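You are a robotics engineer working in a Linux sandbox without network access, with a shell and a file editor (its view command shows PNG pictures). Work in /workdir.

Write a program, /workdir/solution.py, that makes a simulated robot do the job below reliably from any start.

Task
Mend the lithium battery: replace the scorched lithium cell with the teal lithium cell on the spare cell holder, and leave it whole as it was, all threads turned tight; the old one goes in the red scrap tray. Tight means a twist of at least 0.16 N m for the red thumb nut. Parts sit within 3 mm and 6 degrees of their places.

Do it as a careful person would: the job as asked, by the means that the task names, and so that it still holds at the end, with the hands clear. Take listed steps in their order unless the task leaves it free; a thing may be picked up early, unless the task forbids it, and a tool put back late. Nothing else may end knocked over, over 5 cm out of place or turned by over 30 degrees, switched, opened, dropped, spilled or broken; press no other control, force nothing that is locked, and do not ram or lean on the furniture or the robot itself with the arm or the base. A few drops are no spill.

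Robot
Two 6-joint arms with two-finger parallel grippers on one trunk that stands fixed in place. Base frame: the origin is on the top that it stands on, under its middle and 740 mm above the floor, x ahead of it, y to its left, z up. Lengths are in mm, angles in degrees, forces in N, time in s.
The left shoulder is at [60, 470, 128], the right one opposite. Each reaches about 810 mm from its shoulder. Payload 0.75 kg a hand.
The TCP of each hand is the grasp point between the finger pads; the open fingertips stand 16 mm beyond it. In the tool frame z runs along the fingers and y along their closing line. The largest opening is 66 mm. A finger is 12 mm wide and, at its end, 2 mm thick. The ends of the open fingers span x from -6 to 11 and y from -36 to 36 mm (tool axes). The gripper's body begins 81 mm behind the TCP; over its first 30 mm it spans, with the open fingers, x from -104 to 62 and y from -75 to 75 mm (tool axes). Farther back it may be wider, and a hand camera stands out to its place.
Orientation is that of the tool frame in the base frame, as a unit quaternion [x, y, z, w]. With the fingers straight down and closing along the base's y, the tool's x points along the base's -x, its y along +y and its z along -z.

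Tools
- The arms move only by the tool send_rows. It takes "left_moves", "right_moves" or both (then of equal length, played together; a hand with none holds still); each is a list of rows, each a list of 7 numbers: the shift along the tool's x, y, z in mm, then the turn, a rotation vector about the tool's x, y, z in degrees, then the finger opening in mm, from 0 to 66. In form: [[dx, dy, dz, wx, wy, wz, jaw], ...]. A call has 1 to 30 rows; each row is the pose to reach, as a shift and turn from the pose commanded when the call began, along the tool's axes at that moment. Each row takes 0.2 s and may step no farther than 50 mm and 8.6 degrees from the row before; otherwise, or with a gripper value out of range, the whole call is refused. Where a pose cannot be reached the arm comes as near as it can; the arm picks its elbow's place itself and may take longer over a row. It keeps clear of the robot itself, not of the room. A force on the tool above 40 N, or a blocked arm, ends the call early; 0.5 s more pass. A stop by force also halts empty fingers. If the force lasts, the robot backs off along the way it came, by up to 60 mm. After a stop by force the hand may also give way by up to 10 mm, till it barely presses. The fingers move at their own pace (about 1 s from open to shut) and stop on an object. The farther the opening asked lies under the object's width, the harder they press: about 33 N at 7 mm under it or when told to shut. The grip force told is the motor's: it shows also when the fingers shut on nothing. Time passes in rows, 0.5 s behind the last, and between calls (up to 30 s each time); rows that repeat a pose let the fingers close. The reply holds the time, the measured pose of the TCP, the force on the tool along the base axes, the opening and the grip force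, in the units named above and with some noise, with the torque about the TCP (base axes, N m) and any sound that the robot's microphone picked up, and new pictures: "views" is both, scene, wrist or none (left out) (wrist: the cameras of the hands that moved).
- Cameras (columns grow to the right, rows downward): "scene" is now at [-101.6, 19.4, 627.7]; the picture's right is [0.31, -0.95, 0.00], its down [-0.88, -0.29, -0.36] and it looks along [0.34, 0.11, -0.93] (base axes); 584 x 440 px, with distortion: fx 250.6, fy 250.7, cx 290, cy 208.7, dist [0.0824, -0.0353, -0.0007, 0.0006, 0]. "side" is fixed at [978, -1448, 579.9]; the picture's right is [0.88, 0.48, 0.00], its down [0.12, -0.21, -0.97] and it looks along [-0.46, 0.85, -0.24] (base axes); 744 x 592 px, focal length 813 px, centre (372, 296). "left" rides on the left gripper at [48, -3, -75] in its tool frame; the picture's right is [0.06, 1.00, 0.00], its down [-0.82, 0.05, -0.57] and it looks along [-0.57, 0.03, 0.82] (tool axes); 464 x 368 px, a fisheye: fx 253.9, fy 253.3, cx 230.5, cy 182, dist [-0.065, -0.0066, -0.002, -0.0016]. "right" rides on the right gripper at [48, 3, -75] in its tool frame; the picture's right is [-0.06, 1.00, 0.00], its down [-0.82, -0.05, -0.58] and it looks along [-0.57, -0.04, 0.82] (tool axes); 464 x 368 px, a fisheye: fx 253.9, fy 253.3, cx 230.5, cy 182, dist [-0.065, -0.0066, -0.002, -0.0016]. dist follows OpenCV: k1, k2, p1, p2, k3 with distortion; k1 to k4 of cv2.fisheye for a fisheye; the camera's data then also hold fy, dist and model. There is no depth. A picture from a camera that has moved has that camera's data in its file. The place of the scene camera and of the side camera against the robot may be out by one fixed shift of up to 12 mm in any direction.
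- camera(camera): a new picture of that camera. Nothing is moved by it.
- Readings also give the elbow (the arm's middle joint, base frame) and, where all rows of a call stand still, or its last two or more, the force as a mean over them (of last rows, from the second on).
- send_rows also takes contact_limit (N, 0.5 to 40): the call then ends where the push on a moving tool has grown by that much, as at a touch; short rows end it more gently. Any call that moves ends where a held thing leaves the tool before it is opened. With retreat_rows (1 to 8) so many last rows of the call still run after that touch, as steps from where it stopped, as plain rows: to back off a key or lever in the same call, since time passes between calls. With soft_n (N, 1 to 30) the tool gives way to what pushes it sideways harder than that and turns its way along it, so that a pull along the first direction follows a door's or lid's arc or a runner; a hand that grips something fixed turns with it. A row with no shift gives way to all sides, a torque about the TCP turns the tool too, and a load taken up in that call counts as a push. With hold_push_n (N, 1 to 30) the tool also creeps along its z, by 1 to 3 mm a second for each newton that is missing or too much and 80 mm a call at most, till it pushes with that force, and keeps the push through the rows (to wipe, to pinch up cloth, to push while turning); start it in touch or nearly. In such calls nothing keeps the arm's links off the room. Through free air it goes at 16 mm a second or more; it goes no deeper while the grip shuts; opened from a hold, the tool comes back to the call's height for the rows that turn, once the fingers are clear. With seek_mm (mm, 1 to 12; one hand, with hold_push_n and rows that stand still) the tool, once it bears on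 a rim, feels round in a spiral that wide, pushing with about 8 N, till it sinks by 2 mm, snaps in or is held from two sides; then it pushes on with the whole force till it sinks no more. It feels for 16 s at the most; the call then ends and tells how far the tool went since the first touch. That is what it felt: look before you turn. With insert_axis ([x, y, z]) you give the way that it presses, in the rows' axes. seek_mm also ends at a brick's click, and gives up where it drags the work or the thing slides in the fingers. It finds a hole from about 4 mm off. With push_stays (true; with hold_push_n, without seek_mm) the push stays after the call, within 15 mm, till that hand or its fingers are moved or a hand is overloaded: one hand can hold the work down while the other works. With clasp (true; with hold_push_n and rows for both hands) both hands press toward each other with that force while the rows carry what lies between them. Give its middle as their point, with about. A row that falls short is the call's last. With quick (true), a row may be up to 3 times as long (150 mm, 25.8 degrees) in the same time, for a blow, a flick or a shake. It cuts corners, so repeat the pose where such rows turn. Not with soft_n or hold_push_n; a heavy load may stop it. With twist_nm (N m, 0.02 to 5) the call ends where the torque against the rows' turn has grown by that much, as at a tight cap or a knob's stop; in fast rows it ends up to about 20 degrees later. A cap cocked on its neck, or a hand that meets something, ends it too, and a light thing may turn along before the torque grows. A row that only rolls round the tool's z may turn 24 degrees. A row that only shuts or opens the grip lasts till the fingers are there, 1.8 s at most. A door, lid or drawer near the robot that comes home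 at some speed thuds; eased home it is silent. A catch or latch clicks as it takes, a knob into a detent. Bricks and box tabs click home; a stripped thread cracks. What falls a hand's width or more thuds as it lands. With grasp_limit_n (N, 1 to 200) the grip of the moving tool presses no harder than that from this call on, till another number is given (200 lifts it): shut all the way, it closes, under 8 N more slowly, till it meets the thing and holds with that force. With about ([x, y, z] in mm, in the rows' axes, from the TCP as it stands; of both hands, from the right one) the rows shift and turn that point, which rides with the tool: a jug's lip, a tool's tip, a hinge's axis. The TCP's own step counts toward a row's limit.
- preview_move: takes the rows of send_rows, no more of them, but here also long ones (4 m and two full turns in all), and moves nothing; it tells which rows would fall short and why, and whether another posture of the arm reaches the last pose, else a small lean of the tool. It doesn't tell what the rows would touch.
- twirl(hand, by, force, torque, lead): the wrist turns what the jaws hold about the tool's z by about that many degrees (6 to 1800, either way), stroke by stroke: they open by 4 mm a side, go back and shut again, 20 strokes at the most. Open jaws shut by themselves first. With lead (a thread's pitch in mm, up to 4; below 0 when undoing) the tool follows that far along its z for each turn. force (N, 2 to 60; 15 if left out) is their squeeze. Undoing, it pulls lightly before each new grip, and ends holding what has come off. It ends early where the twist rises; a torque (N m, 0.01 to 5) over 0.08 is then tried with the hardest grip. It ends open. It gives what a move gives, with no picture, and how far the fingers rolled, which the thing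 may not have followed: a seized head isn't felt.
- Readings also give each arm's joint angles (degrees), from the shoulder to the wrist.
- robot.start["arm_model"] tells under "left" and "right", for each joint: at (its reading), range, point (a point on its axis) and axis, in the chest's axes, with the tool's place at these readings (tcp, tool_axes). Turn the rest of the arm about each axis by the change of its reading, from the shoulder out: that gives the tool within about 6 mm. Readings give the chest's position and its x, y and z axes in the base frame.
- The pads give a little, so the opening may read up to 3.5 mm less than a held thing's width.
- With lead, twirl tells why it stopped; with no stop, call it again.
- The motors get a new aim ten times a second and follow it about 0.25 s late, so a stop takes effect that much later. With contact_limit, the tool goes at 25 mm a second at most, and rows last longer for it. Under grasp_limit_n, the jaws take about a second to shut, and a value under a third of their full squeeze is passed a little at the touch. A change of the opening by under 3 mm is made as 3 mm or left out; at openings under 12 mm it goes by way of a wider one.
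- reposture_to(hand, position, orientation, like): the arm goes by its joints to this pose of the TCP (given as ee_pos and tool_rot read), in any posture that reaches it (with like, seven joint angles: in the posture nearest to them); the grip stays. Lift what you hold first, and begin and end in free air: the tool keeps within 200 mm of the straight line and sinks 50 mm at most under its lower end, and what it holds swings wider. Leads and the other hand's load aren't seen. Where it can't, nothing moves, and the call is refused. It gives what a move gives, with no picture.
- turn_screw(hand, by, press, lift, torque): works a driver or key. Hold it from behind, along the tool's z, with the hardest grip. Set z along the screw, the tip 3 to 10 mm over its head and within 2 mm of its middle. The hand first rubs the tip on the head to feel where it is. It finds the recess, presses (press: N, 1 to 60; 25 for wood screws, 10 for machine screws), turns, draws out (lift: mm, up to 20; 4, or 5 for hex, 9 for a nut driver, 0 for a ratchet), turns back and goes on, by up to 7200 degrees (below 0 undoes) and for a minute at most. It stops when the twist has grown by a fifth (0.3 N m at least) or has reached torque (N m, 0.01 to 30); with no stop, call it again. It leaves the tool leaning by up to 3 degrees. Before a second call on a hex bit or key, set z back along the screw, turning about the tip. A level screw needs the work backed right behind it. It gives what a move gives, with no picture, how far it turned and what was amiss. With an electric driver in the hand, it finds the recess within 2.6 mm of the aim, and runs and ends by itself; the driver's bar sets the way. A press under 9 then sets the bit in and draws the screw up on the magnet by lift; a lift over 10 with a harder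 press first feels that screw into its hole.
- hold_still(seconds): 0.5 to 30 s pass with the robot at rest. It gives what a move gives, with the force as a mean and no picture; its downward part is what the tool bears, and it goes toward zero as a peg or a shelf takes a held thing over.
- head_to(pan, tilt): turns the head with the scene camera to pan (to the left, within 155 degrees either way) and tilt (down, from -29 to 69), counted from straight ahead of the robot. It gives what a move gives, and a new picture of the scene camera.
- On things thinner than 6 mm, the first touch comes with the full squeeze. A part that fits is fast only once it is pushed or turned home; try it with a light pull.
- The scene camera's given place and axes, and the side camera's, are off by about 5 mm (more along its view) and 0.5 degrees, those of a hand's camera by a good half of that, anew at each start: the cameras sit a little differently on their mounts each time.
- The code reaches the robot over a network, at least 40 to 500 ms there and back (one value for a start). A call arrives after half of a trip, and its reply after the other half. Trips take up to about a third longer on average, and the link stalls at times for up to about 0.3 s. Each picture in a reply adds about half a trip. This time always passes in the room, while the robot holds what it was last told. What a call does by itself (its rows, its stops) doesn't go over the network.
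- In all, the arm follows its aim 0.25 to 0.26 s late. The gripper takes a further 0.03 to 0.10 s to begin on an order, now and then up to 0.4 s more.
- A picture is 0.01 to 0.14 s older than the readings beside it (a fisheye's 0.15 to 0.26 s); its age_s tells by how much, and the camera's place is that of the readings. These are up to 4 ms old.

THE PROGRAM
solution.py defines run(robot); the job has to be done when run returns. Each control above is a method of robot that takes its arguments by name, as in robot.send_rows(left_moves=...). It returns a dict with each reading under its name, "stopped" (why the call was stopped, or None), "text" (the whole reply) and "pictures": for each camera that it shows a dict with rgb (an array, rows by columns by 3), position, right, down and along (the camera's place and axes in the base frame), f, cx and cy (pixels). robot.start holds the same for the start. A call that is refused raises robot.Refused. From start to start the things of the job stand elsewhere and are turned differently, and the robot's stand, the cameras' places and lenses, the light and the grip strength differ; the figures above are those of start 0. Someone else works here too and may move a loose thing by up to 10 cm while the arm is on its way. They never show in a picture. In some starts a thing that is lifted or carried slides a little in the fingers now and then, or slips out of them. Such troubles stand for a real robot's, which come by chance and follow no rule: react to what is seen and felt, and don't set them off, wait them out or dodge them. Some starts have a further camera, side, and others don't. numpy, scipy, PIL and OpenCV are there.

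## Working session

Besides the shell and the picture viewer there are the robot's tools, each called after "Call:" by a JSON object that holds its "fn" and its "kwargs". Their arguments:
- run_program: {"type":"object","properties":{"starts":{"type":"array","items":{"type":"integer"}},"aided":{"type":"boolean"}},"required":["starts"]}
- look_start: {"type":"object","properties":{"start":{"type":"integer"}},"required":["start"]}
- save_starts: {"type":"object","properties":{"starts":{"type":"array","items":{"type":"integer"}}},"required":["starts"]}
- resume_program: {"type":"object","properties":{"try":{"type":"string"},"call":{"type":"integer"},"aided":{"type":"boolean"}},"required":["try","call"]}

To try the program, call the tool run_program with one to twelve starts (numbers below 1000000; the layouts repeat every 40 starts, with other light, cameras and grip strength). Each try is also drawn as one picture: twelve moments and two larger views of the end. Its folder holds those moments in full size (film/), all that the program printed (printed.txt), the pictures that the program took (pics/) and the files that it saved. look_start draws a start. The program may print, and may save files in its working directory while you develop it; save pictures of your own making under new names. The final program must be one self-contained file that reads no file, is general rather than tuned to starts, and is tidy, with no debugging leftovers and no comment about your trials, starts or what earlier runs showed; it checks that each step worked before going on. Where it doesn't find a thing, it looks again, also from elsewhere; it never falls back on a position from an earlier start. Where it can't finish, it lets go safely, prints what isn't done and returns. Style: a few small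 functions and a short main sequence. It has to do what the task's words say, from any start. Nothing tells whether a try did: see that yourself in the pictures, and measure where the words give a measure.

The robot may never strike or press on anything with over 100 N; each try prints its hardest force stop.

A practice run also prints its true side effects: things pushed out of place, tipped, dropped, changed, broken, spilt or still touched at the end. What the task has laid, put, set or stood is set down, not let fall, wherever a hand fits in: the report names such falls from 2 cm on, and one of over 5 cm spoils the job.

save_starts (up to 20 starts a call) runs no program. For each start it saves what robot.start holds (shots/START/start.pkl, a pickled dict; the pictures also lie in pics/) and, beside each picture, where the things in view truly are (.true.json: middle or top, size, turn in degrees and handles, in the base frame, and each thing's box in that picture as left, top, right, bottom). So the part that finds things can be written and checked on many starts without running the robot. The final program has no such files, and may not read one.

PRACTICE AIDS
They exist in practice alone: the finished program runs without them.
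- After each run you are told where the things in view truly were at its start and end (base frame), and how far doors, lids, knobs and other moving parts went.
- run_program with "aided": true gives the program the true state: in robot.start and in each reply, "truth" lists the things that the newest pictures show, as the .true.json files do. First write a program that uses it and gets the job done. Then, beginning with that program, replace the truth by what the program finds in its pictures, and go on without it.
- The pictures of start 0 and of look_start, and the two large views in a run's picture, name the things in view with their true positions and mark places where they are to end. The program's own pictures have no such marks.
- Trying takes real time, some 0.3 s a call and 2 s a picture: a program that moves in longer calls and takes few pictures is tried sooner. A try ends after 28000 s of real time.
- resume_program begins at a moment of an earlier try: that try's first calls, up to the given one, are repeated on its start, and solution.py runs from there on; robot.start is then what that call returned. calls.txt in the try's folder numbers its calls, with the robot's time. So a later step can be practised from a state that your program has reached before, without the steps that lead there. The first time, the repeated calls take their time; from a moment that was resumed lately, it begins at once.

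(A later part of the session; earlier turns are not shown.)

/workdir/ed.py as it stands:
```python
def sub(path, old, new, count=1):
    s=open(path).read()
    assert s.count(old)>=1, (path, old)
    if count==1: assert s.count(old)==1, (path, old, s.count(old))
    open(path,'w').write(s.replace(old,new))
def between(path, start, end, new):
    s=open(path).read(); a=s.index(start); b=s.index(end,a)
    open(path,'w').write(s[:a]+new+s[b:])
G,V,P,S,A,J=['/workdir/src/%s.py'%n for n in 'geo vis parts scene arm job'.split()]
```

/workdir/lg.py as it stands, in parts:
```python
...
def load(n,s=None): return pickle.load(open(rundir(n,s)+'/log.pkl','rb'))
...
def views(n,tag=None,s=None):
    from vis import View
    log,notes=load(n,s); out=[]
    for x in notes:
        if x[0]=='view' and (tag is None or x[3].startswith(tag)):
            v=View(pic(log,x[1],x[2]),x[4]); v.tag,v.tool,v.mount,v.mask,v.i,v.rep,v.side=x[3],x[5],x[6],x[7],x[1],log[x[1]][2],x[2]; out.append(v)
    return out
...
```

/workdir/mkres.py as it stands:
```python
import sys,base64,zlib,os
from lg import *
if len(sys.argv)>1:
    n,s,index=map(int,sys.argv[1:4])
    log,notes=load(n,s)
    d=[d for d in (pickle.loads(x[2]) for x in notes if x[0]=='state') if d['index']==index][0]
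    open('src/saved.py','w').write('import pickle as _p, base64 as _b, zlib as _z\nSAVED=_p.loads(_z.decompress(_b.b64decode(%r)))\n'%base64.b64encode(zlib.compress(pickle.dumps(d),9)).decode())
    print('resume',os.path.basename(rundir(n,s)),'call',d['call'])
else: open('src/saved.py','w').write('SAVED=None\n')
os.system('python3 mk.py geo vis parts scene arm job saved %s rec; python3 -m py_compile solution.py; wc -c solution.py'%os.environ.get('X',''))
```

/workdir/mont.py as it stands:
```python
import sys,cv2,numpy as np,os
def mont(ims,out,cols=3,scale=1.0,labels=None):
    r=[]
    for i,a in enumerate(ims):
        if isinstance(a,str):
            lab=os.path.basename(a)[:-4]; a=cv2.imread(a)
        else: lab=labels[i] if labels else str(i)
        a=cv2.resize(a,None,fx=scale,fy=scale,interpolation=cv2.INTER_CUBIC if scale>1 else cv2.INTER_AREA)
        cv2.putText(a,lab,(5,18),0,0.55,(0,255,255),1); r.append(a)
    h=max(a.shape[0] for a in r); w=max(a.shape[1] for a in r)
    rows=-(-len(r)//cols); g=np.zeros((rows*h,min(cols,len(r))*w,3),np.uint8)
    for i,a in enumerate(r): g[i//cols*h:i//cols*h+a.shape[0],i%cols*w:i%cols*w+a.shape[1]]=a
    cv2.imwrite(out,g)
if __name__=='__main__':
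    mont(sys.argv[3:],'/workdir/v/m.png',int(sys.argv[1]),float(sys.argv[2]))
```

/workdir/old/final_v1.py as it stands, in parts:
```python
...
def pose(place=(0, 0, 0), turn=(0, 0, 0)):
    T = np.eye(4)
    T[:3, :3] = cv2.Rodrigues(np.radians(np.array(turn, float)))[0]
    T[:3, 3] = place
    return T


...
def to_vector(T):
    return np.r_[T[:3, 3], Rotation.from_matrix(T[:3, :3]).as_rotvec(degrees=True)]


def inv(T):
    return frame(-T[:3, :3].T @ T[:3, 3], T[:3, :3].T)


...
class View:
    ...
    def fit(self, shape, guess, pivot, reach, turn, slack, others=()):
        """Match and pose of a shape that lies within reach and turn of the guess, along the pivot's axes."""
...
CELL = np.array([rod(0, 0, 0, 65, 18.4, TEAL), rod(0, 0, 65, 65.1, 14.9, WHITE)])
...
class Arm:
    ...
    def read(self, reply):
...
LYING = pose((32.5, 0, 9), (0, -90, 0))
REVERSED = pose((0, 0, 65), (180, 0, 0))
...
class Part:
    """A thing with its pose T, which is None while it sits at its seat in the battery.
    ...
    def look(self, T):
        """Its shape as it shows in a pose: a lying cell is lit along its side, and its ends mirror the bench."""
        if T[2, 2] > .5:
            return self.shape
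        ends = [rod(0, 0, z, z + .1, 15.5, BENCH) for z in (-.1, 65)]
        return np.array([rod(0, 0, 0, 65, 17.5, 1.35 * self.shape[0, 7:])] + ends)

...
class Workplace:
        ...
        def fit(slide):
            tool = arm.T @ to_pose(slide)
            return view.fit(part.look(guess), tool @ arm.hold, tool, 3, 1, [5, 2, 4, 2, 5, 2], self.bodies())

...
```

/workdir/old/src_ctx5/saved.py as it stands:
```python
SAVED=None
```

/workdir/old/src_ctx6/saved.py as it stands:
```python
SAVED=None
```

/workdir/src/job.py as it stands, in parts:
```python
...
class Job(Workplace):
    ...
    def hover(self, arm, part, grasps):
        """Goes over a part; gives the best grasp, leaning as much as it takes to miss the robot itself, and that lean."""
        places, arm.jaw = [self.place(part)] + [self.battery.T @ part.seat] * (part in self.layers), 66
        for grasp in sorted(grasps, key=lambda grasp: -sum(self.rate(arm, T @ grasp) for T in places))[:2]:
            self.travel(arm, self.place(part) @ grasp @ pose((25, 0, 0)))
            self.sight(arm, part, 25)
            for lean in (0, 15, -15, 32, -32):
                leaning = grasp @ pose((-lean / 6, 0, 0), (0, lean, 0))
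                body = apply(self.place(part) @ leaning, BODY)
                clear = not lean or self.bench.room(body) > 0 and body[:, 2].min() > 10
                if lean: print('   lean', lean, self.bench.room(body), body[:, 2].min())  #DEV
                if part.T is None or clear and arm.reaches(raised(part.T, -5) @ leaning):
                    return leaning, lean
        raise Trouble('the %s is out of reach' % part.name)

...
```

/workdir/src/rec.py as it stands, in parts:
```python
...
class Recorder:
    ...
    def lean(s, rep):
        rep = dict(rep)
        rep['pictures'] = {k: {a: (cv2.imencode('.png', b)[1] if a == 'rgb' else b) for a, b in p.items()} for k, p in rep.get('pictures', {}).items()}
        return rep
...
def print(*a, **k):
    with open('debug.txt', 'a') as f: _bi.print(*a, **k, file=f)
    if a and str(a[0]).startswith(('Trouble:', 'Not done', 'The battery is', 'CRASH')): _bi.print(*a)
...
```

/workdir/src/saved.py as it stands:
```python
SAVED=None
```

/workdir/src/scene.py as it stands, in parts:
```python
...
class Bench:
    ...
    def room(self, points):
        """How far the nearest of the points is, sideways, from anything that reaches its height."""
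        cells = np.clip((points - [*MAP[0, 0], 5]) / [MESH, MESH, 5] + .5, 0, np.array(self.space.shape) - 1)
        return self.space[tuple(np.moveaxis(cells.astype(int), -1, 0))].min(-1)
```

View /workdir/v/m.png

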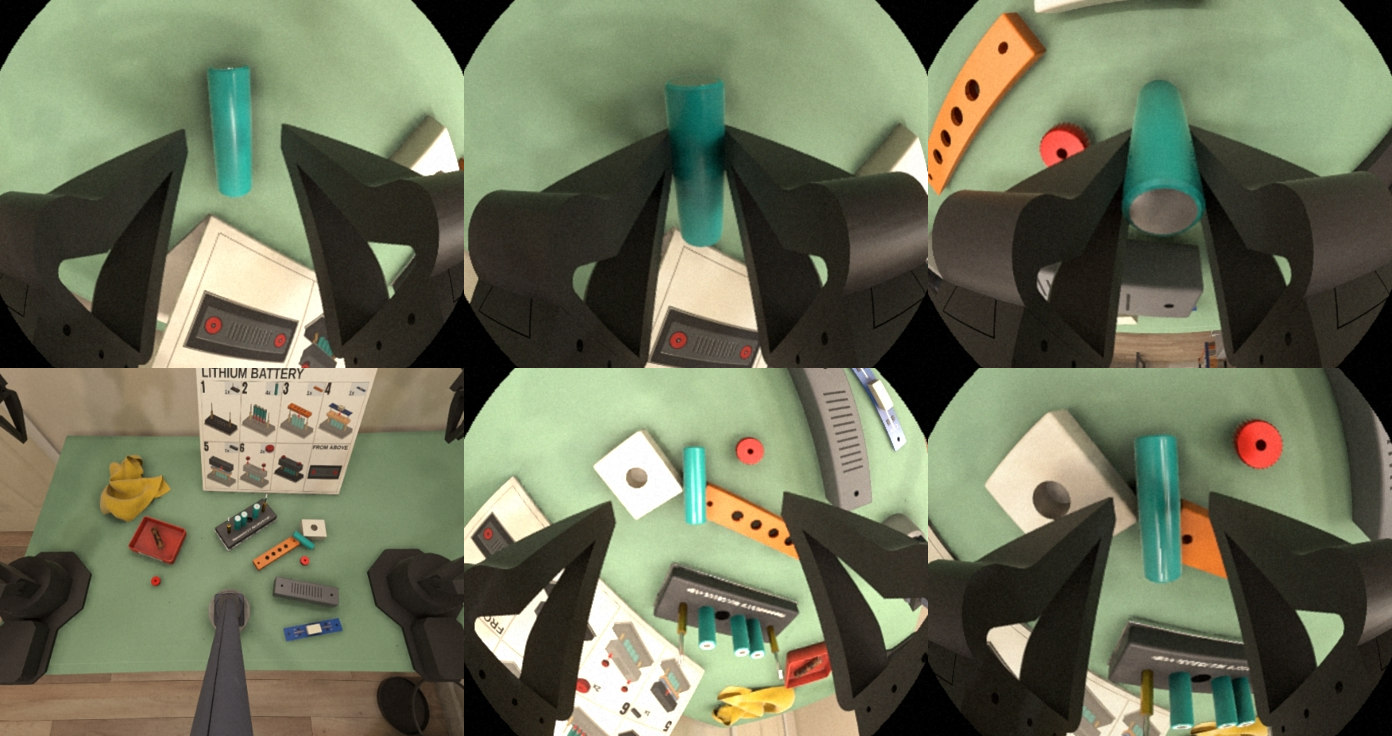

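```bash
cd /workdir; cat lg.py | head -60; grep -n "def check_hold" -A22 src/job.py; grep -n "def set_down" -A24 src/job.py;  grep -n "def scrap" -A20 src/job.py
```

```text
import sys,pickle,glob; sys.path[:0]=['/workdir/src','/workdir']
import numpy as np, cv2
np.set_printoptions(precision=2, suppress=True, linewidth=200)
def rundir(n,s=None):
    return sorted(glob.glob('/workdir/runs/%03d_start%s'%(n,'*' if s is None else s)))[0]
def load(n,s=None): return pickle.load(open(rundir(n,s)+'/log.pkl','rb'))
def pic(log,i,cam):
    p=dict(log[i][2]['pictures'][cam]); p['rgb']=cv2.imdecode(p['rgb'],1); return p
from mont import mont
def views(n,tag=None,s=None):
    from vis import View
    log,notes=load(n,s); out=[]
    for x in notes:
        if x[0]=='view' and (tag is None or x[3].startswith(tag)):
            v=View(pic(log,x[1],x[2]),x[4]); v.tag,v.tool,v.mount,v.mask,v.i,v.rep,v.side=x[3],x[5],x[6],x[7],x[1],log[x[1]][2],x[2]; out.append(v)
    return out
def bgr(v,mask=False):
    im=v.rgb[:,:,::-1].copy()
    if mask:
        c,_=cv2.findContours(v.mask,cv2.RETR_LIST,cv2.CHAIN_APPROX_NONE); cv2.drawContours(im,c,-1,(255,255,0),1)
    return im
def dots(v,s=2):
    from geo import apply
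    img=cv2.resize(bgr(v),None,fx=s,fy=s,interpolation=cv2.INTER_CUBIC)
    if hasattr(v,'last'):
        P,T,w=v.last
        for u,k in zip(v.pixels(apply(T,P)),w): cv2.circle(img,tuple(np.round(((u+.5)*s-.5)*16).astype(int)),14,(0,255,255) if k>.5 else (255,0,255),-1,cv2.LINE_AA,4)
    return img
183:    def check_hold(self, arm):
184-        """Measures how the held part sits in the fingers; tells whether that could be seen."""
185-        def fit(slide):
186-            tool = arm.T @ to_pose(slide)
187-            return view.fit(part.look(guess), tool @ arm.hold, tool, 3, 1, [5, 2, 4, 2, 5, 2], self.bodies())
188-
189-        REC.tag = 'hold ' + arm.held.name  #DEV
190-        part, view, guess = arm.held, arm.view(), arm.T @ arm.hold
191-        match, T = fit(np.zeros(6))
192-        if match < .55:
193-            slid = best(map(fit, grid([-6, 0, 6], [0], span(12, 6), [0], span(15, 15), [0])))
194-            print('   slid %.2f %.2f' % (match, slid[0]), to_vector(inv(guess) @ slid[1]))  #DEV
195-            match, T = best([(match, T), (slid[0] - .1, slid[1])])
196-        before, after = (view.pixels(apply(inv(view.T) @ P, corners(part.shape))) for P in (guess, T))
197-        print('  ', REC.tag, to_vector(inv(guess) @ T), 'z %.1f' % (inv(arm.T) @ T)[2, 3], '%.2f' % match, arm.width, 'px %.1f' % norm(after - before).max(), REC.off(part, T))  #DEV
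198-        REC.notes.append(('hold', len(REC.log) - 1, part.look(guess), guess, T, self.bodies(), match))  #DEV
199-        if match > .45 and norm(after - before).max() > 1.2:
200-            arm.hold = inv(arm.T) @ T
201-        return match > .45
202-
203-    def find_plus_end(self, arm):
204-        """Tells by its pale ring whether the near end of a cell held across is the plus end, and notes which is."""
205-        REC.tag = 'ends'  #DEV
365:    def set_down(self, arm, T):
366-        """Puts what an arm holds into a pose on the bench; a place where that fails is not tried again."""
367-        if T is None:
368-            raise Trouble('there is no room to put the %s down' % arm.held.name)
369-        self.shunned.append(T[:3, 3])
370-        self.travel(arm, T @ inv(arm.hold))
371-        arm.move(raised(T, 20) @ inv(arm.hold), 4)
372-        self.check_hold(arm)
373-        arm.move(raised(T, 6) @ inv(arm.hold), 2.5, 8)
374-        arm.step(raised(T, -1) @ inv(arm.hold), 3)
375-        self.let_go(arm, arm.held, T)
376-        self.shunned.pop()
377-
378-    def park(self, *arms, upright=False):
379-        """Sets down what the first of the arms holds, where all of them reach it."""
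380-        arm, part = arms[0], arms[0].held
381-        rest = LYING if part.lies() and not upright else np.eye(4)
382-        self.set_down(arm, self.spot(arms, part, rest, [inv(arm.hold)])[1])
383-        self.sight(arm, part, 8)
384-
385-    def stand_up(self, cell):
386-        """Lays a lying cell where the slanted hand gets at its plus end, and stands it on the other."""
387-        arm = self.nearest(cell.T)
388-        self.survey()
389-        self.take(arm, cell)
541:    def scrap(self):
542-        """Lays the scorched cell into the tray."""
543-        self.survey()
544-        if self.old in self.loose() and self.look_into_tray(self.nearest(self.tray.T)):
545-            return
546-        arm = self.bring(self.old, self.tray.T[:3, 3] + [0, 0, 84])
547-        self.look_into_tray(arm)
548-        for slant in (55, 46, 37):
549-            spins = [flat(yaw=spin - yaw_of(inv(arm.hold))) for spin in (0, 180)]
550-            slanted = [pose((25, 0, 11.5), (0, -slant, 0)) @ spin for spin in spins]
551-            rests = [raised(LYING, 4)] if self.old.lies() else slanted
552-            poses = [self.tray.T @ flat(yaw=yaw) @ rest for yaw in range(0, 360, 15) for rest in rests]
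553-            rating, T = best((self.rate(arm, T @ inv(arm.hold)), T) for T in poses)
554-            print('   scrap rate %d %.1f' % (slant, rating))  #DEV
555-            if rating > 5:
556-                break
557-        self.set_down(arm, T)
558-        if not self.look_into_tray(arm):
559-            raise Trouble('the scorched cell is not in the tray', self.old)
560-
561-    def refit(self, part):
```

```bash
cd /workdir; cat > t62.py <<'EOF'
import sys
from lg import *
exec(open('old/final_v1.py').read())
def scan(n,s,i):
    log,notes=load(n,s)
    v=[v for v in views(n,'hold',s) if v.i==i][0]
    x=[x for x in notes if x[0]=='hold' and x[1]==i][0]
    guess=x[3]; part=Part('cell',CELL); hold=inv(v.tool)@guess
    print(n,s,i,'hold',to_vector(hold))
    PINCH=pose((3,0,9))
    for a in range(-105,106,15):
        tool=v.tool@PINCH@pose(turn=(0,a,0))@inv(PINCH)
        out=[]
        G=tool@hold
        if G[2,2]<0: G=G@REVERSED
        for shape in (part.look(LYING), CELL, CELL[:1]):
            m,T=v.fit(shape,G,tool,3,1,[5,2,4,2,5,2],x[5])
            out.append('%.2f %s'%(m,to_vector(inv(G)@T).round(0)))
        print(a,*out)
scan(53,1010,61); scan(53,1010,53)
EOF
python3 t62.py
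```

```text
53 1010 61 hold [  27.51    0.05    7.05  126.83    0.3  -127.45]
-105 0.07 [-1. -0.  2.  0. -1.  0.] 0.20 [-1. -0.  2.  0. -2.  0.] 0.10 [ 4.  2.  0.  0. -2. -0.]
-90 0.23 [ 3. -1. -4. -1. -3.  0.] 0.50 [ 5.  0. -4.  1. -3. -0.] 0.36 [ 4.  0. -2.  0. -1. -0.]
-75 0.32 [ 2.  0. -3. -0. -0. -0.] 0.15 [-0.  0.  1. -0. -0. -0.] 0.42 [ 1.  0. -3. -0. -1. -0.]
-60 0.16 [-1.  0. -0. -0.  1. -0.] 0.13 [-1. -0.  0. -0.  1.  0.] 0.19 [-1.  0.  0. -0.  1. -0.]
-45 0.14 [-2.  0.  2.  0.  1. -0.] 0.18 [-2. -1.  2. -0.  1.  0.] 0.18 [-2. -1.  2. -0.  1.  0.]
-30 0.08 [-1. -1.  3. -0.  1.  0.] 0.11 [-1. -1.  3. -0.  1.  0.] 0.11 [-1. -1.  3. -0.  1.  0.]
-15 0.06 [-0. -1.  1. -0.  0.  0.] 0.08 [-1. -1.  1. -0.  0.  0.] 0.08 [-1. -1.  1. -0.  0.  0.]
0 0.03 [-0.  0.  1. -0. -0. -0.] 0.04 [-1.  1.  3. -0.  0. -0.] 0.06 [-0.  1.  2. -0. -0. -0.]
15 0.02 [ 0.  1. -2. -0. -0. -0.] 0.06 [ 2.  2. -1. -0. -1. -0.] 0.07 [ 2.  2. -1. -0. -1. -0.]
30 0.01 [ 0.  1. -2. -0. -0. -0.] 0.03 [ 0.  1. -2. -1.  0. -0.] 0.04 [ 0.  1. -2. -0.  0. -0.]
45 0.07 [-2.  0. -1. -0.  2. -0.] 0.03 [ 0. -0. -0.  0.  0.  0.] 0.05 [-0.  0. -1. -0.  1. -0.]
60 0.11 [ 0.  0.  0. -0.  1. -0.] 0.11 [ 0.  0.  0. -0.  0. -0.] 0.21 [ 0.  0.  0. -0.  0. -0.]
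75 0.01 [-0.  0. -0.  0. -0.  0.] 0.05 [-1.  0. -2. -0. -2. -0.] 0.04 [-1.  0. -2. -0. -2. -0.]
90 0.16 [-2. -2.  4. -1.  4.  0.] 0.24 [ 0.  2.  8.  1. -1. -0.] 0.21 [-2. -2.  3. -1.  3.  0.]
105 0.27 [ 1. -0. -1.  0. -2.  0.] 0.27 [ 1. -0.  1. -0. -1.  0.] 0.47 [ 2. -0. -1. -0. -4. -0.]
53 1010 53 hold [  26.84    0.31    8.66  127.1     0.05 -127.32]
-105 0.07 [-1.  0.  2.  0. -1. -0.] 0.07 [-1. -0.  2. -0. -2.  0.] 0.10 [-1. -0.  1. -0. -2. -0.]
-90 0.09 [ 2. -2. -2. -0.  0.  0.] 0.15 [ 1. -2. -3.  1. -1.  0.] 0.16 [ 1. -2. -3.  1. -1.  0.]
-75 0.12 [ 1. -2. -0.  1. -1.  0.] 0.13 [ 0.  2. -0. -1. -1. -0.] 0.19 [ 0. -2. -5.  1. -1.  0.]
-60 0.17 [ 2. -2. -5. -0. -1.  0.] 0.14 [ 1. -1. -5.  0. -1.  0.] 0.16 [ 0. -1. -4.  0. -1.  0.]
-45 0.23 [-1. -1.  3. -1.  0.  0.] 0.25 [-0. -1. -4.  0. -1.  0.] 0.25 [-0. -1. -4.  0. -1.  0.]
-30 0.21 [-0. -1.  4. -1.  0.  0.] 0.25 [-0. -0. -5.  0. -2.  0.] 0.25 [-0. -0. -5.  0. -2.  0.]
-15 0.45 [ 1. -0.  2. -1. -4. -0.] 0.44 [ 1.  0. -5.  1. -4. -0.] 0.44 [ 1.  0. -5.  1. -4. -0.]
0 0.67 [ 1. -0.  1. -0.  0.  0.] 0.50 [-0. -1. -1. -0. -1.  0.] 0.64 [-1. -1. -1. -0. -1.  0.]
15 0.15 [ 2.  1. -2.  1. -1. -0.] 0.37 [ 8. -0. -2.  1. -6.  0.] 0.51 [ 9. -0. -2.  1. -6.  0.]
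30 0.08 [ 1.  0. -2.  1. -2.  0.] 0.13 [ 3. -2. -1. -1. -2.  0.] 0.19 [ 3. -2. -1. -1. -2.  0.]
45 0.06 [-1.  1.  1. -0. -1. -0.] 0.07 [-1.  1.  1. -0. -1. -0.] 0.09 [-1.  1.  0. -0. -1. -0.]
60 0.00 [-0.  0. -0. -0. -0.  0.] 0.04 [-0. -0.  0.  0. -0.  0.] 0.06 [-0. -0.  0.  0. -0.  0.]
75 0.01 [-0.  0. -0.  0.  0. -0.] 0.05 [ 0. -0.  1. -0.  1.  0.] 0.03 [-2. -0.  0. -0.  1.  0.]
90 0.08 [-5.  2.  2.  1.  5. -0.] 0.08 [-1.  2.  2. -0.  3. -0.] 0.15 [-2.  2.  2.  1.  3. -0.]
105 0.10 [ 3.  3.  4.  1. -1. -0.] 0.14 [ 3.  2.  5.  1.  1. -0.] 0.15 [ 2.  2.  5.  1.  0. -0.]
```

```bash
cd /workdir; python3 - <<'EOF'
from ed import *
sub(J, "clear = not lean or self.bench.room(body) > 0 and body[:, 2].min() > 10", "clear = not lean or self.bench.room(body) > -10 and body[:, 2].min() > 10")
sub(J, '"""Goes over a part; gives the best grasp, leaning as much as it takes to miss the robot itself, and that lean."""', '"""Goes over a part; gives the best grasp, leaning just enough to miss the robot itself, and that lean."""')
EOF
python3 mkres.py
```

```text
72482 solution.py
```

Call:
{"fn": "run_program", "kwargs": {"starts": [1012,1013,1014,1015,1016,1017,1018,1019,1020,1021,1022,1023]}}

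```text
start 1012: the program ran to its end; ended at 1074 s after 462 calls; force stops 0; side effects: none; picture: runs/054_start1012/film.png
truly, at the start (base frame, mm): battery base middle [140.0, 20.0, 52.0], turned 111.0 degrees; teal lithium cell middle [151.0, -9.0, 41.0], turned 111.0 degrees; teal lithium cell middle [144.0, 11.0, 41.0], turned 111.0 degrees; teal lithium cell middle [-29.0, 221.0, 37.0], turned 78.0 degrees; teal lithium cell middle [128.0, 50.0, 41.0], turned 111.0 degrees; grey battery hood middle [140.0, 20.0, 78.0], turned 111.0 degrees; red thumb nut middle [162.0, -36.0, 102.0], turned 111.0 degrees; red thumb nut middle [118.0, 76.0, 102.0], turned 111.0 degrees; scorched lithium cell middle [136.0, 30.0, 41.0], turned 111.0 degrees; red scrap tray top [8.0, -194.0, 4.0], turned 102.0 degrees; red scrap tray middle [8.0, -194.0, 14.0], turned 102.0 degrees; spare cell holder middle [-29.0, 221.0, 11.0], turned 78.0 degrees
truly, at the end (base frame, mm): battery base middle [140.0, 26.0, 52.0], turned 109.0 degrees; teal lithium cell middle [150.0, -3.0, 41.0], turned 109.0 degrees; teal lithium cell middle [143.0, 17.0, 41.0], turned 109.0 degrees; teal lithium cell middle [137.0, 36.0, 41.0], turned 97.0 degrees; teal lithium cell middle [130.0, 56.0, 41.0], turned 109.0 degrees; grey battery hood middle [140.0, 27.0, 78.0], turned 109.0 degrees; red thumb nut middle [159.0, -30.0, 102.0], turned 124.0 degrees; red thumb nut middle [121.0, 83.0, 102.0], turned 51.0 degrees; scorched lithium cell middle [16.0, -206.0, 13.0], turned -50.0 degrees; red scrap tray top [8.0, -194.0, 4.0], turned 102.0 degrees; spare cell holder middle [-28.0, 222.0, 11.0], turned 78.0 degrees; red scrap tray middle [8.0, -194.0, 14.0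], turned 102.0 degrees
The battery is mended.

start 1013: the program ran to its end; ended at 1074 s after 460 calls; force stops 0; side effects: none; picture: runs/054_start1013/film.png
truly, at the start (base frame, mm): battery base middle [149.0, 75.0, 52.0], turned -128.0 degrees; teal lithium cell middle [168.0, 99.0, 41.0], turned -128.0 degrees; teal lithium cell middle [155.0, 83.0, 41.0], turned -128.0 degrees; teal lithium cell middle [252.0, -136.0, 33.0], turned -83.0 degrees; teal lithium cell middle [129.0, 50.0, 41.0], turned -128.0 degrees; grey battery hood middle [149.0, 75.0, 78.0], turned -128.0 degrees; red thumb nut middle [185.0, 122.0, 102.0], turned -128.0 degrees; red thumb nut middle [112.0, 27.0, 102.0], turned -128.0 degrees; scorched lithium cell middle [142.0, 66.0, 41.0], turned -128.0 degrees; red scrap tray top [251.0, 279.0, 4.0], turned -112.0 degrees; red scrap tray middle [251.0, 279.0, 14.0], turned -112.0 degrees; yellow polishing cloth middle [423.0, 410.0, 18.0], its own corners [[497.0, 390.0, 1.0], [512.0, 474.0, 7.0], [339.0, 387.0, 1.0], [414.0, 284.0, 1.0]], 29% lying open; spare cell holder middle [270.0, -214.0, 11.0], turned -76.0 degrees; battery leaflet middle [484.0, 20.0, 133.0], turned -99.0 degrees
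truly, at the end (base frame, mm): battery base middle [145.0, 85.0, 52.0], turned -129.0 degrees; teal lithium cell middle [165.0, 109.0, 41.0], turned -129.0 degrees; teal lithium cell middle [152.0, 93.0, 41.0], turned -129.0 degrees; teal lithium cell middle [139.0, 76.0, 41.0], turned -92.0 degrees; teal lithium cell middle [125.0, 60.0, 41.0], turned -129.0 degrees; grey battery hood middle [146.0, 84.0, 78.0], turned -129.0 degrees; red thumb nut middle [183.0, 132.0, 102.0], turned -127.0 degrees; red thumb nut middle [108.0, 38.0, 102.0], turned 43.0 degrees; scorched lithium cell middle [257.0, 277.0, 13.0], turned 145.0 degrees; red scrap tray top [251.0, 279.0, 4.0], turned -112.0 degrees; red scrap tray middle [251.0, 279.0, 14.0], turned -112.0 degrees; spare cell holder middle [270.0, -214.0, 11.0], turned -76.0 degrees; yellow polishing cloth middle [423.0, 410.0, 18.0], its own corners [[497.0, 390.0, 1.0], [512.0, 474.0, 7.0], [339.0, 387.0, 1.0], [414.0, 284.0, 1.0]], 29% lying open
The battery is mended.

start 1014: the program ran to its end; ended at 1198 s after 509 calls; force stops 0; side effects: none; picture: runs/054_start1014/film.png
truly, at the start (base frame, mm): battery base middle [64.0, -180.0, 52.0], turned -142.0 degrees; teal lithium cell middle [89.0, -161.0, 41.0], turned -142.0 degrees; teal lithium cell middle [72.0, -174.0, 41.0], turned -142.0 degrees; teal lithium cell middle [205.0, -316.0, 37.0], turned -94.0 degrees; teal lithium cell middle [39.0, -199.0, 41.0], turned -142.0 degrees; grey battery hood middle [64.0, -180.0, 78.0], turned -142.0 degrees; red thumb nut middle [111.0, -143.0, 102.0], turned -142.0 degrees; red thumb nut middle [17.0, -217.0, 102.0], turned -142.0 degrees; scorched lithium cell middle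 [56.0, -187.0, 41.0], turned -142.0 degrees; red scrap tray top [190.0, 220.0, 4.0], turned -90.0 degrees; spare cell holder middle [205.0, -316.0, 11.0], turned -94.0 degrees; yellow polishing cloth middle [373.0, 310.0, 18.0], its own corners [[447.0, 290.0, 1.0], [462.0, 374.0, 7.0], [289.0, 288.0, 1.0], [364.0, 185.0, 1.0]], 29% lying open; battery leaflet middle [397.0, -80.0, 133.0], turned -103.0 degrees; red scrap tray middle [190.0, 220.0, 14.0], turned -90.0 degrees
truly, at the end (base frame, mm): battery base middle [65.0, -186.0, 52.0], turned -142.0 degrees; teal lithium cell middle [90.0, -167.0, 41.0], turned -142.0 degrees; teal lithium cell middle [74.0, -180.0, 41.0], turned -142.0 degrees; teal lithium cell middle [57.0, -192.0, 41.0], turned -158.0 degrees; teal lithium cell middle [41.0, -205.0, 41.0], turned -142.0 degrees; orange cell spacer middle [65.0, -186.0, 70.0], turned -142.0 degrees; blue contact board middle [65.0, -185.0, 82.0], turned -142.0 degrees; grey battery hood middle [65.0, -185.0, 78.0], turned -142.0 degrees; red thumb nut middle [113.0, -149.0, 102.0], turned 107.0 degrees; red thumb nut middle [18.0, -223.0, 102.0], turned 175.0 degrees; scorched lithium cell middle [192.0, 218.0, 13.0], turned 121.0 degrees; red scrap tray top [190.0, 220.0, 4.0], turned -90.0 degrees; spare cell holder middle [206.0, -316.0, 11.0], turned -94.0 degrees; yellow polishing cloth middle [373.0, 310.0, 18.0], its own corners [[447.0, 290.0, 1.0], [462.0, 374.0, 7.0], [289.0, 288.0, 1.0], [364.0, 185.0, 1.0]], 29% lying open; red scrap tray middle [190.0, 220.0, 14.0], turned -90.0 degrees; battery leaflet middle [397.0, -80.0, 133.0], turned -103.0 degrees
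The battery is mended.

start 1015: the program ran to its end; ended at 1117 s after 482 calls; force stops 0; side effects: none; picture: runs/054_start1015/film.png
truly, at the start (base frame, mm): battery base middle [170.0, 43.0, 52.0], turned -111.0 degrees; teal lithium cell middle [182.0, 72.0, 41.0], turned -111.0 degrees; teal lithium cell middle [174.0, 53.0, 41.0], turned -111.0 degrees; teal lithium cell middle [221.0, -124.0, 33.0], turned -146.0 degrees; teal lithium cell middle [159.0, 13.0, 41.0], turned -111.0 degrees; grey battery hood middle [170.0, 43.0, 78.0], turned -111.0 degrees; red thumb nut middle [192.0, 99.0, 102.0], turned -111.0 degrees; red thumb nut middle [149.0, -13.0, 102.0], turned -111.0 degrees; scorched lithium cell middle [167.0, 33.0, 41.0], turned -111.0 degrees; red scrap tray top [193.0, 309.0, 4.0], turned -90.0 degrees; yellow polishing cloth middle [373.0, 410.0, 18.0], its own corners [[447.0, 390.0, 1.0], [462.0, 474.0, 7.0], [289.0, 387.0, 1.0], [364.0, 284.0, 1.0]], 29% lying open; red scrap tray middle [193.0, 309.0, 14.0], turned -90.0 degrees; spare cell holder middle [203.0, -192.0, 11.0], turned -95.0 degrees; battery leaflet middle [380.0, 45.0, 133.0], turned -94.0 degrees
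truly, at the end (base frame, mm): battery base middle [170.0, 46.0, 52.0], turned -110.0 degrees; teal lithium cell middle [181.0, 75.0, 41.0], turned -110.0 degrees; teal lithium cell middle [174.0, 56.0, 41.0], turned -110.0 degrees; teal lithium cell middle [167.0, 36.0, 41.0], turned 102.0 degrees; teal lithium cell middle [160.0, 16.0, 41.0], turned -110.0 degrees; grey battery hood middle [170.0, 46.0, 78.0], turned -110.0 degrees; red thumb nut middle [190.0, 102.0, 102.0], turned 139.0 degrees; red thumb nut middle [150.0, -11.0, 102.0], turned 125.0 degrees; scorched lithium cell middle [200.0, 316.0, 13.0], turned -14.0 degrees; red scrap tray top [193.0, 309.0, 4.0], turned -90.0 degrees; red scrap tray middle [193.0, 309.0, 14.0], turned -90.0 degrees; yellow polishing cloth middle [373.0, 410.0, 18.0], its own corners [[447.0, 390.0, 1.0], [462.0, 474.0, 7.0], [289.0, 387.0, 1.0], [364.0, 284.0, 1.0]], 29% lying open; spare cell holder middle [203.0, -192.0, 11.0], turned -95.0 degrees; battery leaflet middle [380.0, 45.0, 133.0], turned -94.0 degrees
The battery is mended.

start 1016: the program ran to its end; ended at 1174 s after 490 calls; force stops 0; side effects: none; picture: runs/054_start1016/film.png
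truly, at the start (base frame, mm): battery base middle [192.0, 38.0, 52.0], turned -41.0 degrees; teal lithium cell middle [168.0, 59.0, 41.0], turned -41.0 degrees; teal lithium cell middle [184.0, 45.0, 41.0], turned -41.0 degrees; teal lithium cell middle [286.0, -207.0, 37.0], turned -107.0 degrees; teal lithium cell middle [216.0, 17.0, 41.0], turned -41.0 degrees; grey battery hood middle [192.0, 38.0, 78.0], turned -41.0 degrees; red thumb nut middle [147.0, 78.0, 102.0], turned -41.0 degrees; red thumb nut middle [237.0, -2.0, 102.0], turned -41.0 degrees; scorched lithium cell middle [200.0, 31.0, 41.0], turned -41.0 degrees; red scrap tray top [263.0, 237.0, 4.0], turned -78.0 degrees; yellow polishing cloth middle [423.0, 360.0, 18.0], its own corners [[497.0, 340.0, 1.0], [512.0, 424.0, 7.0], [339.0, 338.0, 1.0], [414.0, 235.0, 1.0]], 29% lying open; battery leaflet middle [505.0, -60.0, 133.0], turned -87.0 degrees; red scrap tray middle [263.0, 237.0, 14.0], turned -78.0 degrees; spare cell holder middle [286.0, -207.0, 11.0], turned -107.0 degrees
truly, at the end (base frame, mm): battery base middle [188.0, 38.0, 52.0], turned -48.0 degrees; teal lithium cell middle [167.0, 62.0, 41.0], turned -48.0 degrees; teal lithium cell middle [181.0, 46.0, 41.0], turned -48.0 degrees; teal lithium cell middle [195.0, 30.0, 41.0], turned -34.0 degrees; teal lithium cell middle [210.0, 15.0, 41.0], turned -48.0 degrees; grey battery hood middle [189.0, 39.0, 78.0], turned -48.0 degrees; red thumb nut middle [148.0, 83.0, 102.0], turned -107.0 degrees; red thumb nut middle [229.0, -6.0, 102.0], turned -153.0 degrees; scorched lithium cell middle [261.0, 247.0, 13.0], turned 12.0 degrees; red scrap tray top [263.0, 237.0, 4.0], turned -78.0 degrees; red scrap tray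 middle [263.0, 237.0, 14.0], turned -78.0 degrees; spare cell holder middle [286.0, -208.0, 11.0], turned -107.0 degrees; yellow polishing cloth middle [423.0, 360.0, 18.0], its own corners [[497.0, 340.0, 1.0], [512.0, 424.0, 7.0], [339.0, 338.0, 1.0], [414.0, 235.0, 1.0]], 29% lying open
The battery is mended.

start 1017: the program ran to its end; ended at 1302 s after 536 calls; force stops 0; side effects: none; picture: runs/054_start1017/film.png
truly, at the start (base frame, mm): battery base middle [194.0, -17.0, 52.0], turned -111.0 degrees; teal lithium cell middle [205.0, 13.0, 41.0], turned -111.0 degrees; teal lithium cell middle [197.0, -7.0, 41.0], turned -111.0 degrees; teal lithium cell middle [165.0, -270.0, 9.0], turned -71.0 degrees; teal lithium cell middle [182.0, -46.0, 41.0], turned -111.0 degrees; grey battery hood middle [194.0, -17.0, 78.0], turned -111.0 degrees; red thumb nut middle [215.0, 39.0, 102.0], turned -111.0 degrees; red thumb nut middle [172.0, -73.0, 102.0], turned -111.0 degrees; scorched lithium cell middle [190.0, -27.0, 41.0], turned -111.0 degrees; red scrap tray top [194.0, 170.0, 4.0], turned -105.0 degrees; battery leaflet middle [425.0, -171.0, 133.0], turned -88.0 degrees; red scrap tray middle [194.0, 170.0, 14.0], turned -105.0 degrees; yellow polishing cloth middle [373.0, 310.0, 18.0], its own corners [[447.0, 290.0, 1.0], [462.0, 374.0, 7.0], [289.0, 288.0, 1.0], [364.0, 185.0, 1.0]], 29% lying open; spare cell holder middle [232.0, -283.0, 11.0], turned -87.0 degrees
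truly, at the end (base frame, mm): battery base middle [184.0, -15.0, 52.0], turned -110.0 degrees; teal lithium cell middle [195.0, 15.0, 41.0], turned -110.0 degrees; teal lithium cell middle [188.0, -5.0, 41.0], turned -110.0 degrees; teal lithium cell middle [180.0, -25.0, 41.0], turned -6.0 degrees; teal lithium cell middle [173.0, -45.0, 41.0], turned -110.0 degrees; grey battery hood middle [184.0, -15.0, 78.0], turned -110.0 degrees; red thumb nut middle [204.0, 42.0, 102.0], turned -162.0 degrees; red thumb nut middle [164.0, -71.0, 102.0], turned -128.0 degrees; scorched lithium cell middle [190.0, 175.0, 13.0], turned 76.0 degrees; red scrap tray top [194.0, 170.0, 4.0], turned -105.0 degrees; spare cell holder middle [232.0, -283.0, 11.0], turned -87.0 degrees; yellow polishing cloth middle [373.0, 310.0, 18.0], its own corners [[447.0, 290.0, 1.0], [462.0, 374.0, 7.0], [289.0, 288.0, 1.0], [364.0, 185.0, 1.0]], 29% lying open; battery leaflet middle [425.0, -171.0, 133.0], turned -88.0 degrees; red scrap tray middle [194.0, 170.0, 14.0], turned -105.0 degrees
The battery is mended.

start 1018: the program ran to its end; ended at 1154 s after 461 calls; force stops 0; side effects: none; picture: runs/054_start1018/film.png
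truly, at the start (base frame, mm): battery base middle [229.0, 8.0, 52.0], turned -94.0 degrees; teal lithium cell middle [231.0, 40.0, 41.0], turned -94.0 degrees; teal lithium cell middle [229.0, 19.0, 41.0], turned -94.0 degrees; teal lithium cell middle [165.0, -230.0, 33.0], turned -152.0 degrees; teal lithium cell middle [227.0, -23.0, 41.0], turned -94.0 degrees; grey battery hood middle [229.0, 8.0, 78.0], turned -94.0 degrees; red thumb nut middle [233.0, 68.0, 102.0], turned -94.0 degrees; red thumb nut middle [225.0, -52.0, 102.0], turned -94.0 degrees; scorched lithium cell middle [228.0, -2.0, 41.0], turned -94.0 degrees; red scrap tray top [200.0, 204.0, 4.0], turned -91.0 degrees; yellow polishing cloth middle [373.0, 310.0, 18.0], its own corners [[447.0, 290.0, 1.0], [462.0, 374.0, 7.0], [289.0, 287.0, 1.0], [364.0, 184.0, 1.0]], 29% lying open; battery leaflet middle [436.0, -106.0, 133.0], turned -88.0 degrees; red scrap tray middle [200.0, 204.0, 14.0], turned -91.0 degrees; spare cell holder middle [235.0, -267.0, 11.0], turned -79.0 degrees
truly, at the end (base frame, mm): battery base middle [226.0, 8.0, 52.0], turned -95.0 degrees; teal lithium cell middle [228.0, 39.0, 41.0], turned -95.0 degrees; teal lithium cell middle [226.0, 18.0, 41.0], turned -95.0 degrees; teal lithium cell middle [225.0, -2.0, 41.0], turned -138.0 degrees; teal lithium cell middle [223.0, -24.0, 41.0], turned -95.0 degrees; grey battery hood middle [227.0, 8.0, 78.0], turned -95.0 degrees; red thumb nut middle [231.0, 67.0, 102.0], turned -145.0 degrees; red thumb nut middle [221.0, -52.0, 102.0], turned 143.0 degrees; scorched lithium cell middle [211.0, 202.0, 13.0], turned -60.0 degrees; red scrap tray top [200.0, 204.0, 4.0], turned -91.0 degrees; spare cell holder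 middle [235.0, -267.0, 11.0], turned -79.0 degrees; yellow polishing cloth middle [373.0, 310.0, 18.0], its own corners [[447.0, 290.0, 1.0], [462.0, 374.0, 7.0], [289.0, 287.0, 1.0], [364.0, 184.0, 1.0]], 29% lying open; red scrap tray middle [200.0, 204.0, 14.0], turned -91.0 degrees; battery leaflet middle [436.0, -106.0, 133.0], turned -88.0 degrees
The battery is mended.

start 1019: the program ran to its end; ended at 1139 s after 514 calls; force stops 0; side effects: none; picture: runs/054_start1019/film.png
truly, at the start (base frame, mm): battery base middle [131.0, 55.0, 52.0], turned -91.0 degrees; teal lithium cell middle [131.0, 86.0, 41.0], turned -91.0 degrees; teal lithium cell middle [131.0, 65.0, 41.0], turned -91.0 degrees; teal lithium cell middle [216.0, -260.0, 33.0], turned 153.0 degrees; teal lithium cell middle [130.0, 23.0, 41.0], turned -91.0 degrees; grey battery hood middle [131.0, 55.0, 78.0], turned -91.0 degrees; red thumb nut middle [131.0, 115.0, 102.0], turned -91.0 degrees; red thumb nut middle [130.0, -5.0, 102.0], turned -91.0 degrees; scorched lithium cell middle [131.0, 44.0, 41.0], turned -91.0 degrees; red scrap tray top [201.0, 264.0, 4.0], turned -86.0 degrees; yellow polishing cloth middle [373.0, 360.0, 18.0], its own corners [[447.0, 340.0, 1.0], [462.0, 424.0, 7.0], [289.0, 337.0, 1.0], [364.0, 234.0, 1.0]], 29% lying open; spare cell holder middle [214.0, -197.0, 11.0], turned -93.0 degrees; red scrap tray middle [201.0, 264.0, 14.0], turned -86.0 degrees
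truly, at the end (base frame, mm): battery base middle [130.0, 55.0, 52.0], turned -93.0 degrees; teal lithium cell middle [131.0, 87.0, 41.0], turned -93.0 degrees; teal lithium cell middle [130.0, 66.0, 41.0], turned -93.0 degrees; teal lithium cell middle [129.0, 45.0, 41.0], turned -170.0 degrees; teal lithium cell middle [128.0, 24.0, 41.0], turned -93.0 degrees; grey battery hood middle [129.0, 55.0, 78.0], turned -93.0 degrees; red thumb nut middle [132.0, 115.0, 102.0], turned -115.0 degrees; red thumb nut middle [127.0, -5.0, 102.0], turned 61.0 degrees; scorched lithium cell middle [201.0, 264.0, 13.0], turned -161.0 degrees; red scrap tray top [201.0, 264.0, 4.0], turned -86.0 degrees; red scrap tray middle [201.0, 264.0, 14.0], turned -86.0 degrees; yellow polishing cloth middle [373.0, 360.0, 18.0], its own corners [[447.0, 340.0, 1.0], [462.0, 424.0, 7.0], [289.0, 337.0, 1.0], [364.0, 234.0, 1.0]], 29% lying open; spare cell holder middle [214.0, -197.0, 11.0], turned -93.0 degrees
Trouble: the left hand does not get to [130.  52.  94.]
The battery is mended.

start 1020: the program ran to its end; ended at 1237 s after 558 calls; force stops 0; side effects: none; picture: runs/054_start1020/film.png
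truly, at the start (base frame, mm): battery base middle [144.0, -8.0, 52.0], turned -117.0 degrees; teal lithium cell middle [158.0, 20.0, 41.0], turned -117.0 degrees; teal lithium cell middle [149.0, 1.0, 41.0], turned -117.0 degrees; teal lithium cell middle [224.0, -352.0, 9.0], turned 21.0 degrees; teal lithium cell middle [130.0, -36.0, 41.0], turned -117.0 degrees; grey battery hood middle [144.0, -8.0, 78.0], turned -117.0 degrees; red thumb nut middle [171.0, 46.0, 102.0], turned -117.0 degrees; red thumb nut middle [117.0, -62.0, 102.0], turned -117.0 degrees; scorched lithium cell middle [140.0, -17.0, 41.0], turned -117.0 degrees; red scrap tray top [200.0, 179.0, 4.0], turned -76.0 degrees; battery leaflet middle [361.0, -172.0, 133.0], turned -86.0 degrees; red scrap tray middle [200.0, 179.0, 14.0], turned -76.0 degrees; yellow polishing cloth middle [373.0, 310.0, 18.0], its own corners [[447.0, 290.0, 1.0], [462.0, 374.0, 7.0], [289.0, 288.0, 1.0], [364.0, 185.0, 1.0]], 29% lying open; spare cell holder middle [207.0, -279.0, 11.0], turned -94.0 degrees
truly, at the end (base frame, mm): battery base middle [144.0, -6.0, 52.0], turned -112.0 degrees; teal lithium cell middle [156.0, 24.0, 41.0], turned -112.0 degrees; teal lithium cell middle [148.0, 4.0, 41.0], turned -112.0 degrees; teal lithium cell middle [140.0, -15.0, 41.0], turned -8.0 degrees; teal lithium cell middle [132.0, -35.0, 41.0], turned -112.0 degrees; grey battery hood middle [143.0, -5.0, 78.0], turned -112.0 degrees; red thumb nut middle [166.0, 50.0, 102.0], turned -151.0 degrees; red thumb nut middle [122.0, -61.0, 102.0], turned -125.0 degrees; scorched lithium cell middle [197.0, 182.0, 13.0], turned 59.0 degrees; red scrap tray top [200.0, 179.0, 4.0], turned -76.0 degrees; spare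 cell holder middle [207.0, -279.0, 11.0], turned -94.0 degrees; battery leaflet middle [361.0, -172.0, 133.0], turned -86.0 degrees; yellow polishing cloth middle [373.0, 310.0, 18.0], its own corners [[447.0, 290.0, 1.0], [462.0, 374.0, 7.0], [289.0, 288.0, 1.0], [364.0, 185.0, 1.0]], 29% lying open; red scrap tray middle [200.0, 179.0, 14.0], turned -76.0 degrees
The battery is mended.

start 1021: the program ran to its end; ended at 1115 s after 465 calls; force stops 0; side effects: none; picture: runs/054_start1021/film.png
truly, at the start (base frame, mm): battery base middle [145.0, 4.0, 52.0], turned -97.0 degrees; teal lithium cell middle [149.0, 35.0, 41.0], turned -97.0 degrees; teal lithium cell middle [147.0, 14.0, 41.0], turned -97.0 degrees; teal lithium cell middle [289.0, -201.0, 33.0], turned -75.0 degrees; teal lithium cell middle [142.0, -28.0, 41.0], turned -97.0 degrees; grey battery hood middle [145.0, 4.0, 78.0], turned -97.0 degrees; red thumb nut middle [152.0, 63.0, 102.0], turned -97.0 degrees; red thumb nut middle [138.0, -56.0, 102.0], turned -97.0 degrees; scorched lithium cell middle [144.0, -7.0, 41.0], turned -97.0 degrees; red scrap tray top [248.0, 213.0, 4.0], turned -100.0 degrees; battery leaflet middle [437.0, -65.0, 133.0], turned -92.0 degrees; spare cell holder middle [261.0, -240.0, 11.0], turned -73.0 degrees; red scrap tray middle [248.0, 213.0, 14.0], turned -100.0 degrees; yellow polishing cloth middle [423.0, 360.0, 18.0], its own corners [[497.0, 340.0, 1.0], [512.0, 424.0, 7.0], [339.0, 338.0, 1.0], [414.0, 235.0, 1.0]], 29% lying open
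truly, at the end (base frame, mm): battery base middle [142.0, -1.0, 52.0], turned -95.0 degrees; teal lithium cell middle [144.0, 31.0, 41.0], turned -95.0 degrees; teal lithium cell middle [143.0, 10.0, 41.0], turned -95.0 degrees; teal lithium cell middle [141.0, -11.0, 41.0], turned -160.0 degrees; teal lithium cell middle [139.0, -32.0, 41.0], turned -95.0 degrees; grey battery hood middle [143.0, -1.0, 78.0], turned -95.0 degrees; red thumb nut middle [147.0, 59.0, 102.0], turned -150.0 degrees; red thumb nut middle [137.0, -61.0, 102.0], turned -153.0 degrees; scorched lithium cell middle [246.0, 220.0, 13.0], turned 169.0 degrees; red scrap tray top [248.0, 213.0, 4.0], turned -100.0 degrees; spare cell holder middle [261.0, -240.0, 11.0], turned -73.0 degrees; red scrap tray middle [248.0, 213.0, 14.0], turned -100.0 degrees; yellow polishing cloth middle [423.0, 360.0, 18.0], its own corners [[497.0, 340.0, 1.0], [512.0, 424.0, 7.0], [339.0, 338.0, 1.0], [414.0, 235.0, 1.0]], 29% lying open; battery leaflet middle [437.0, -65.0, 133.0], turned -92.0 degrees
The battery is mended.

start 1022: the program ran to its end; ended at 1092 s after 487 calls; force stops 0; side effects: none; picture: runs/054_start1022/film.png
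truly, at the start (base frame, mm): battery base middle [262.0, 71.0, 52.0], turned -74.0 degrees; teal lithium cell middle [253.0, 101.0, 41.0], turned -74.0 degrees; teal lithium cell middle [259.0, 81.0, 41.0], turned -74.0 degrees; teal lithium cell middle [271.0, -123.0, 37.0], turned -78.0 degrees; teal lithium cell middle [271.0, 41.0, 41.0], turned -74.0 degrees; grey battery hood middle [262.0, 71.0, 78.0], turned -74.0 degrees; red thumb nut middle [245.0, 129.0, 102.0], turned -74.0 degrees; red thumb nut middle [278.0, 13.0, 102.0], turned -74.0 degrees; scorched lithium cell middle [265.0, 61.0, 41.0], turned -74.0 degrees; red scrap tray top [273.0, 291.0, 4.0], turned -97.0 degrees; yellow polishing cloth middle [423.0, 410.0, 18.0], its own corners [[497.0, 390.0, 1.0], [512.0, 474.0, 7.0], [339.0, 387.0, 1.0], [414.0, 284.0, 1.0]], 29% lying open; red scrap tray middle [273.0, 291.0, 14.0], turned -97.0 degrees; spare cell holder middle [271.0, -123.0, 11.0], turned -78.0 degrees
truly, at the end (base frame, mm): battery base middle [258.0, 77.0, 52.0], turned -77.0 degrees; teal lithium cell middle [251.0, 108.0, 41.0], turned -77.0 degrees; teal lithium cell middle [256.0, 87.0, 41.0], turned -77.0 degrees; teal lithium cell middle [261.0, 67.0, 41.0], turned -103.0 degrees; teal lithium cell middle [265.0, 46.0, 41.0], turned -77.0 degrees; grey battery hood middle [258.0, 77.0, 78.0], turned -77.0 degrees; red thumb nut middle [245.0, 136.0, 102.0], turned -97.0 degrees; red thumb nut middle [271.0, 19.0, 102.0], turned -106.0 degrees; scorched lithium cell middle [278.0, 297.0, 13.0], turned 128.0 degrees; red scrap tray top [273.0, 291.0, 4.0], turned -97.0 degrees; red scrap tray middle [273.0, 291.0, 14.0], turned -97.0 degrees; yellow polishing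 cloth middle [423.0, 410.0, 18.0], its own corners [[497.0, 390.0, 1.0], [512.0, 474.0, 7.0], [339.0, 387.0, 1.0], [414.0, 284.0, 1.0]], 29% lying open; spare cell holder middle [271.0, -124.0, 11.0], turned -78.0 degrees
The battery is mended.

start 1023: the program ran to its end; ended at 1335 s after 495 calls; force stops 0; side effects: none; picture: runs/054_start1023/film.png
truly, at the start (base frame, mm): battery base middle [126.0, 151.0, 52.0], turned 63.0 degrees; teal lithium cell middle [112.0, 123.0, 41.0], turned 63.0 degrees; teal lithium cell middle [121.0, 142.0, 41.0], turned 63.0 degrees; teal lithium cell middle [-40.0, 300.0, 33.0], turned -14.0 degrees; teal lithium cell middle [140.0, 179.0, 41.0], turned 63.0 degrees; grey battery hood middle [126.0, 151.0, 78.0], turned 63.0 degrees; red thumb nut middle [99.0, 98.0, 102.0], turned 63.0 degrees; red thumb nut middle [153.0, 205.0, 102.0], turned 63.0 degrees; scorched lithium cell middle [131.0, 161.0, 41.0], turned 63.0 degrees; red scrap tray top [0.0, -163.0, 4.0], turned 124.0 degrees
truly, at the end (base frame, mm): battery base middle [122.0, 156.0, 52.0], turned 65.0 degrees; teal lithium cell middle [109.0, 128.0, 41.0], turned 65.0 degrees; teal lithium cell middle [118.0, 147.0, 41.0], turned 65.0 degrees; teal lithium cell middle [126.0, 166.0, 41.0], turned -49.0 degrees; teal lithium cell middle [135.0, 185.0, 41.0], turned 65.0 degrees; grey battery hood middle [123.0, 156.0, 78.0], turned 65.0 degrees; red thumb nut middle [97.0, 102.0, 102.0], turned 176.0 degrees; red thumb nut middle [147.0, 210.0, 102.0], turned 37.0 degrees; scorched lithium cell middle [-4.0, -167.0, 13.0], turned 108.0 degrees; red scrap tray top [0.0, -163.0, 4.0], turned 124.0 degrees; spare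 cell holder middle [-30.0, 236.0, 11.0], turned 103.0 degrees; red scrap tray middle [0.0, -163.0, 14.0], turned 124.0 degrees
The battery is mended.
```

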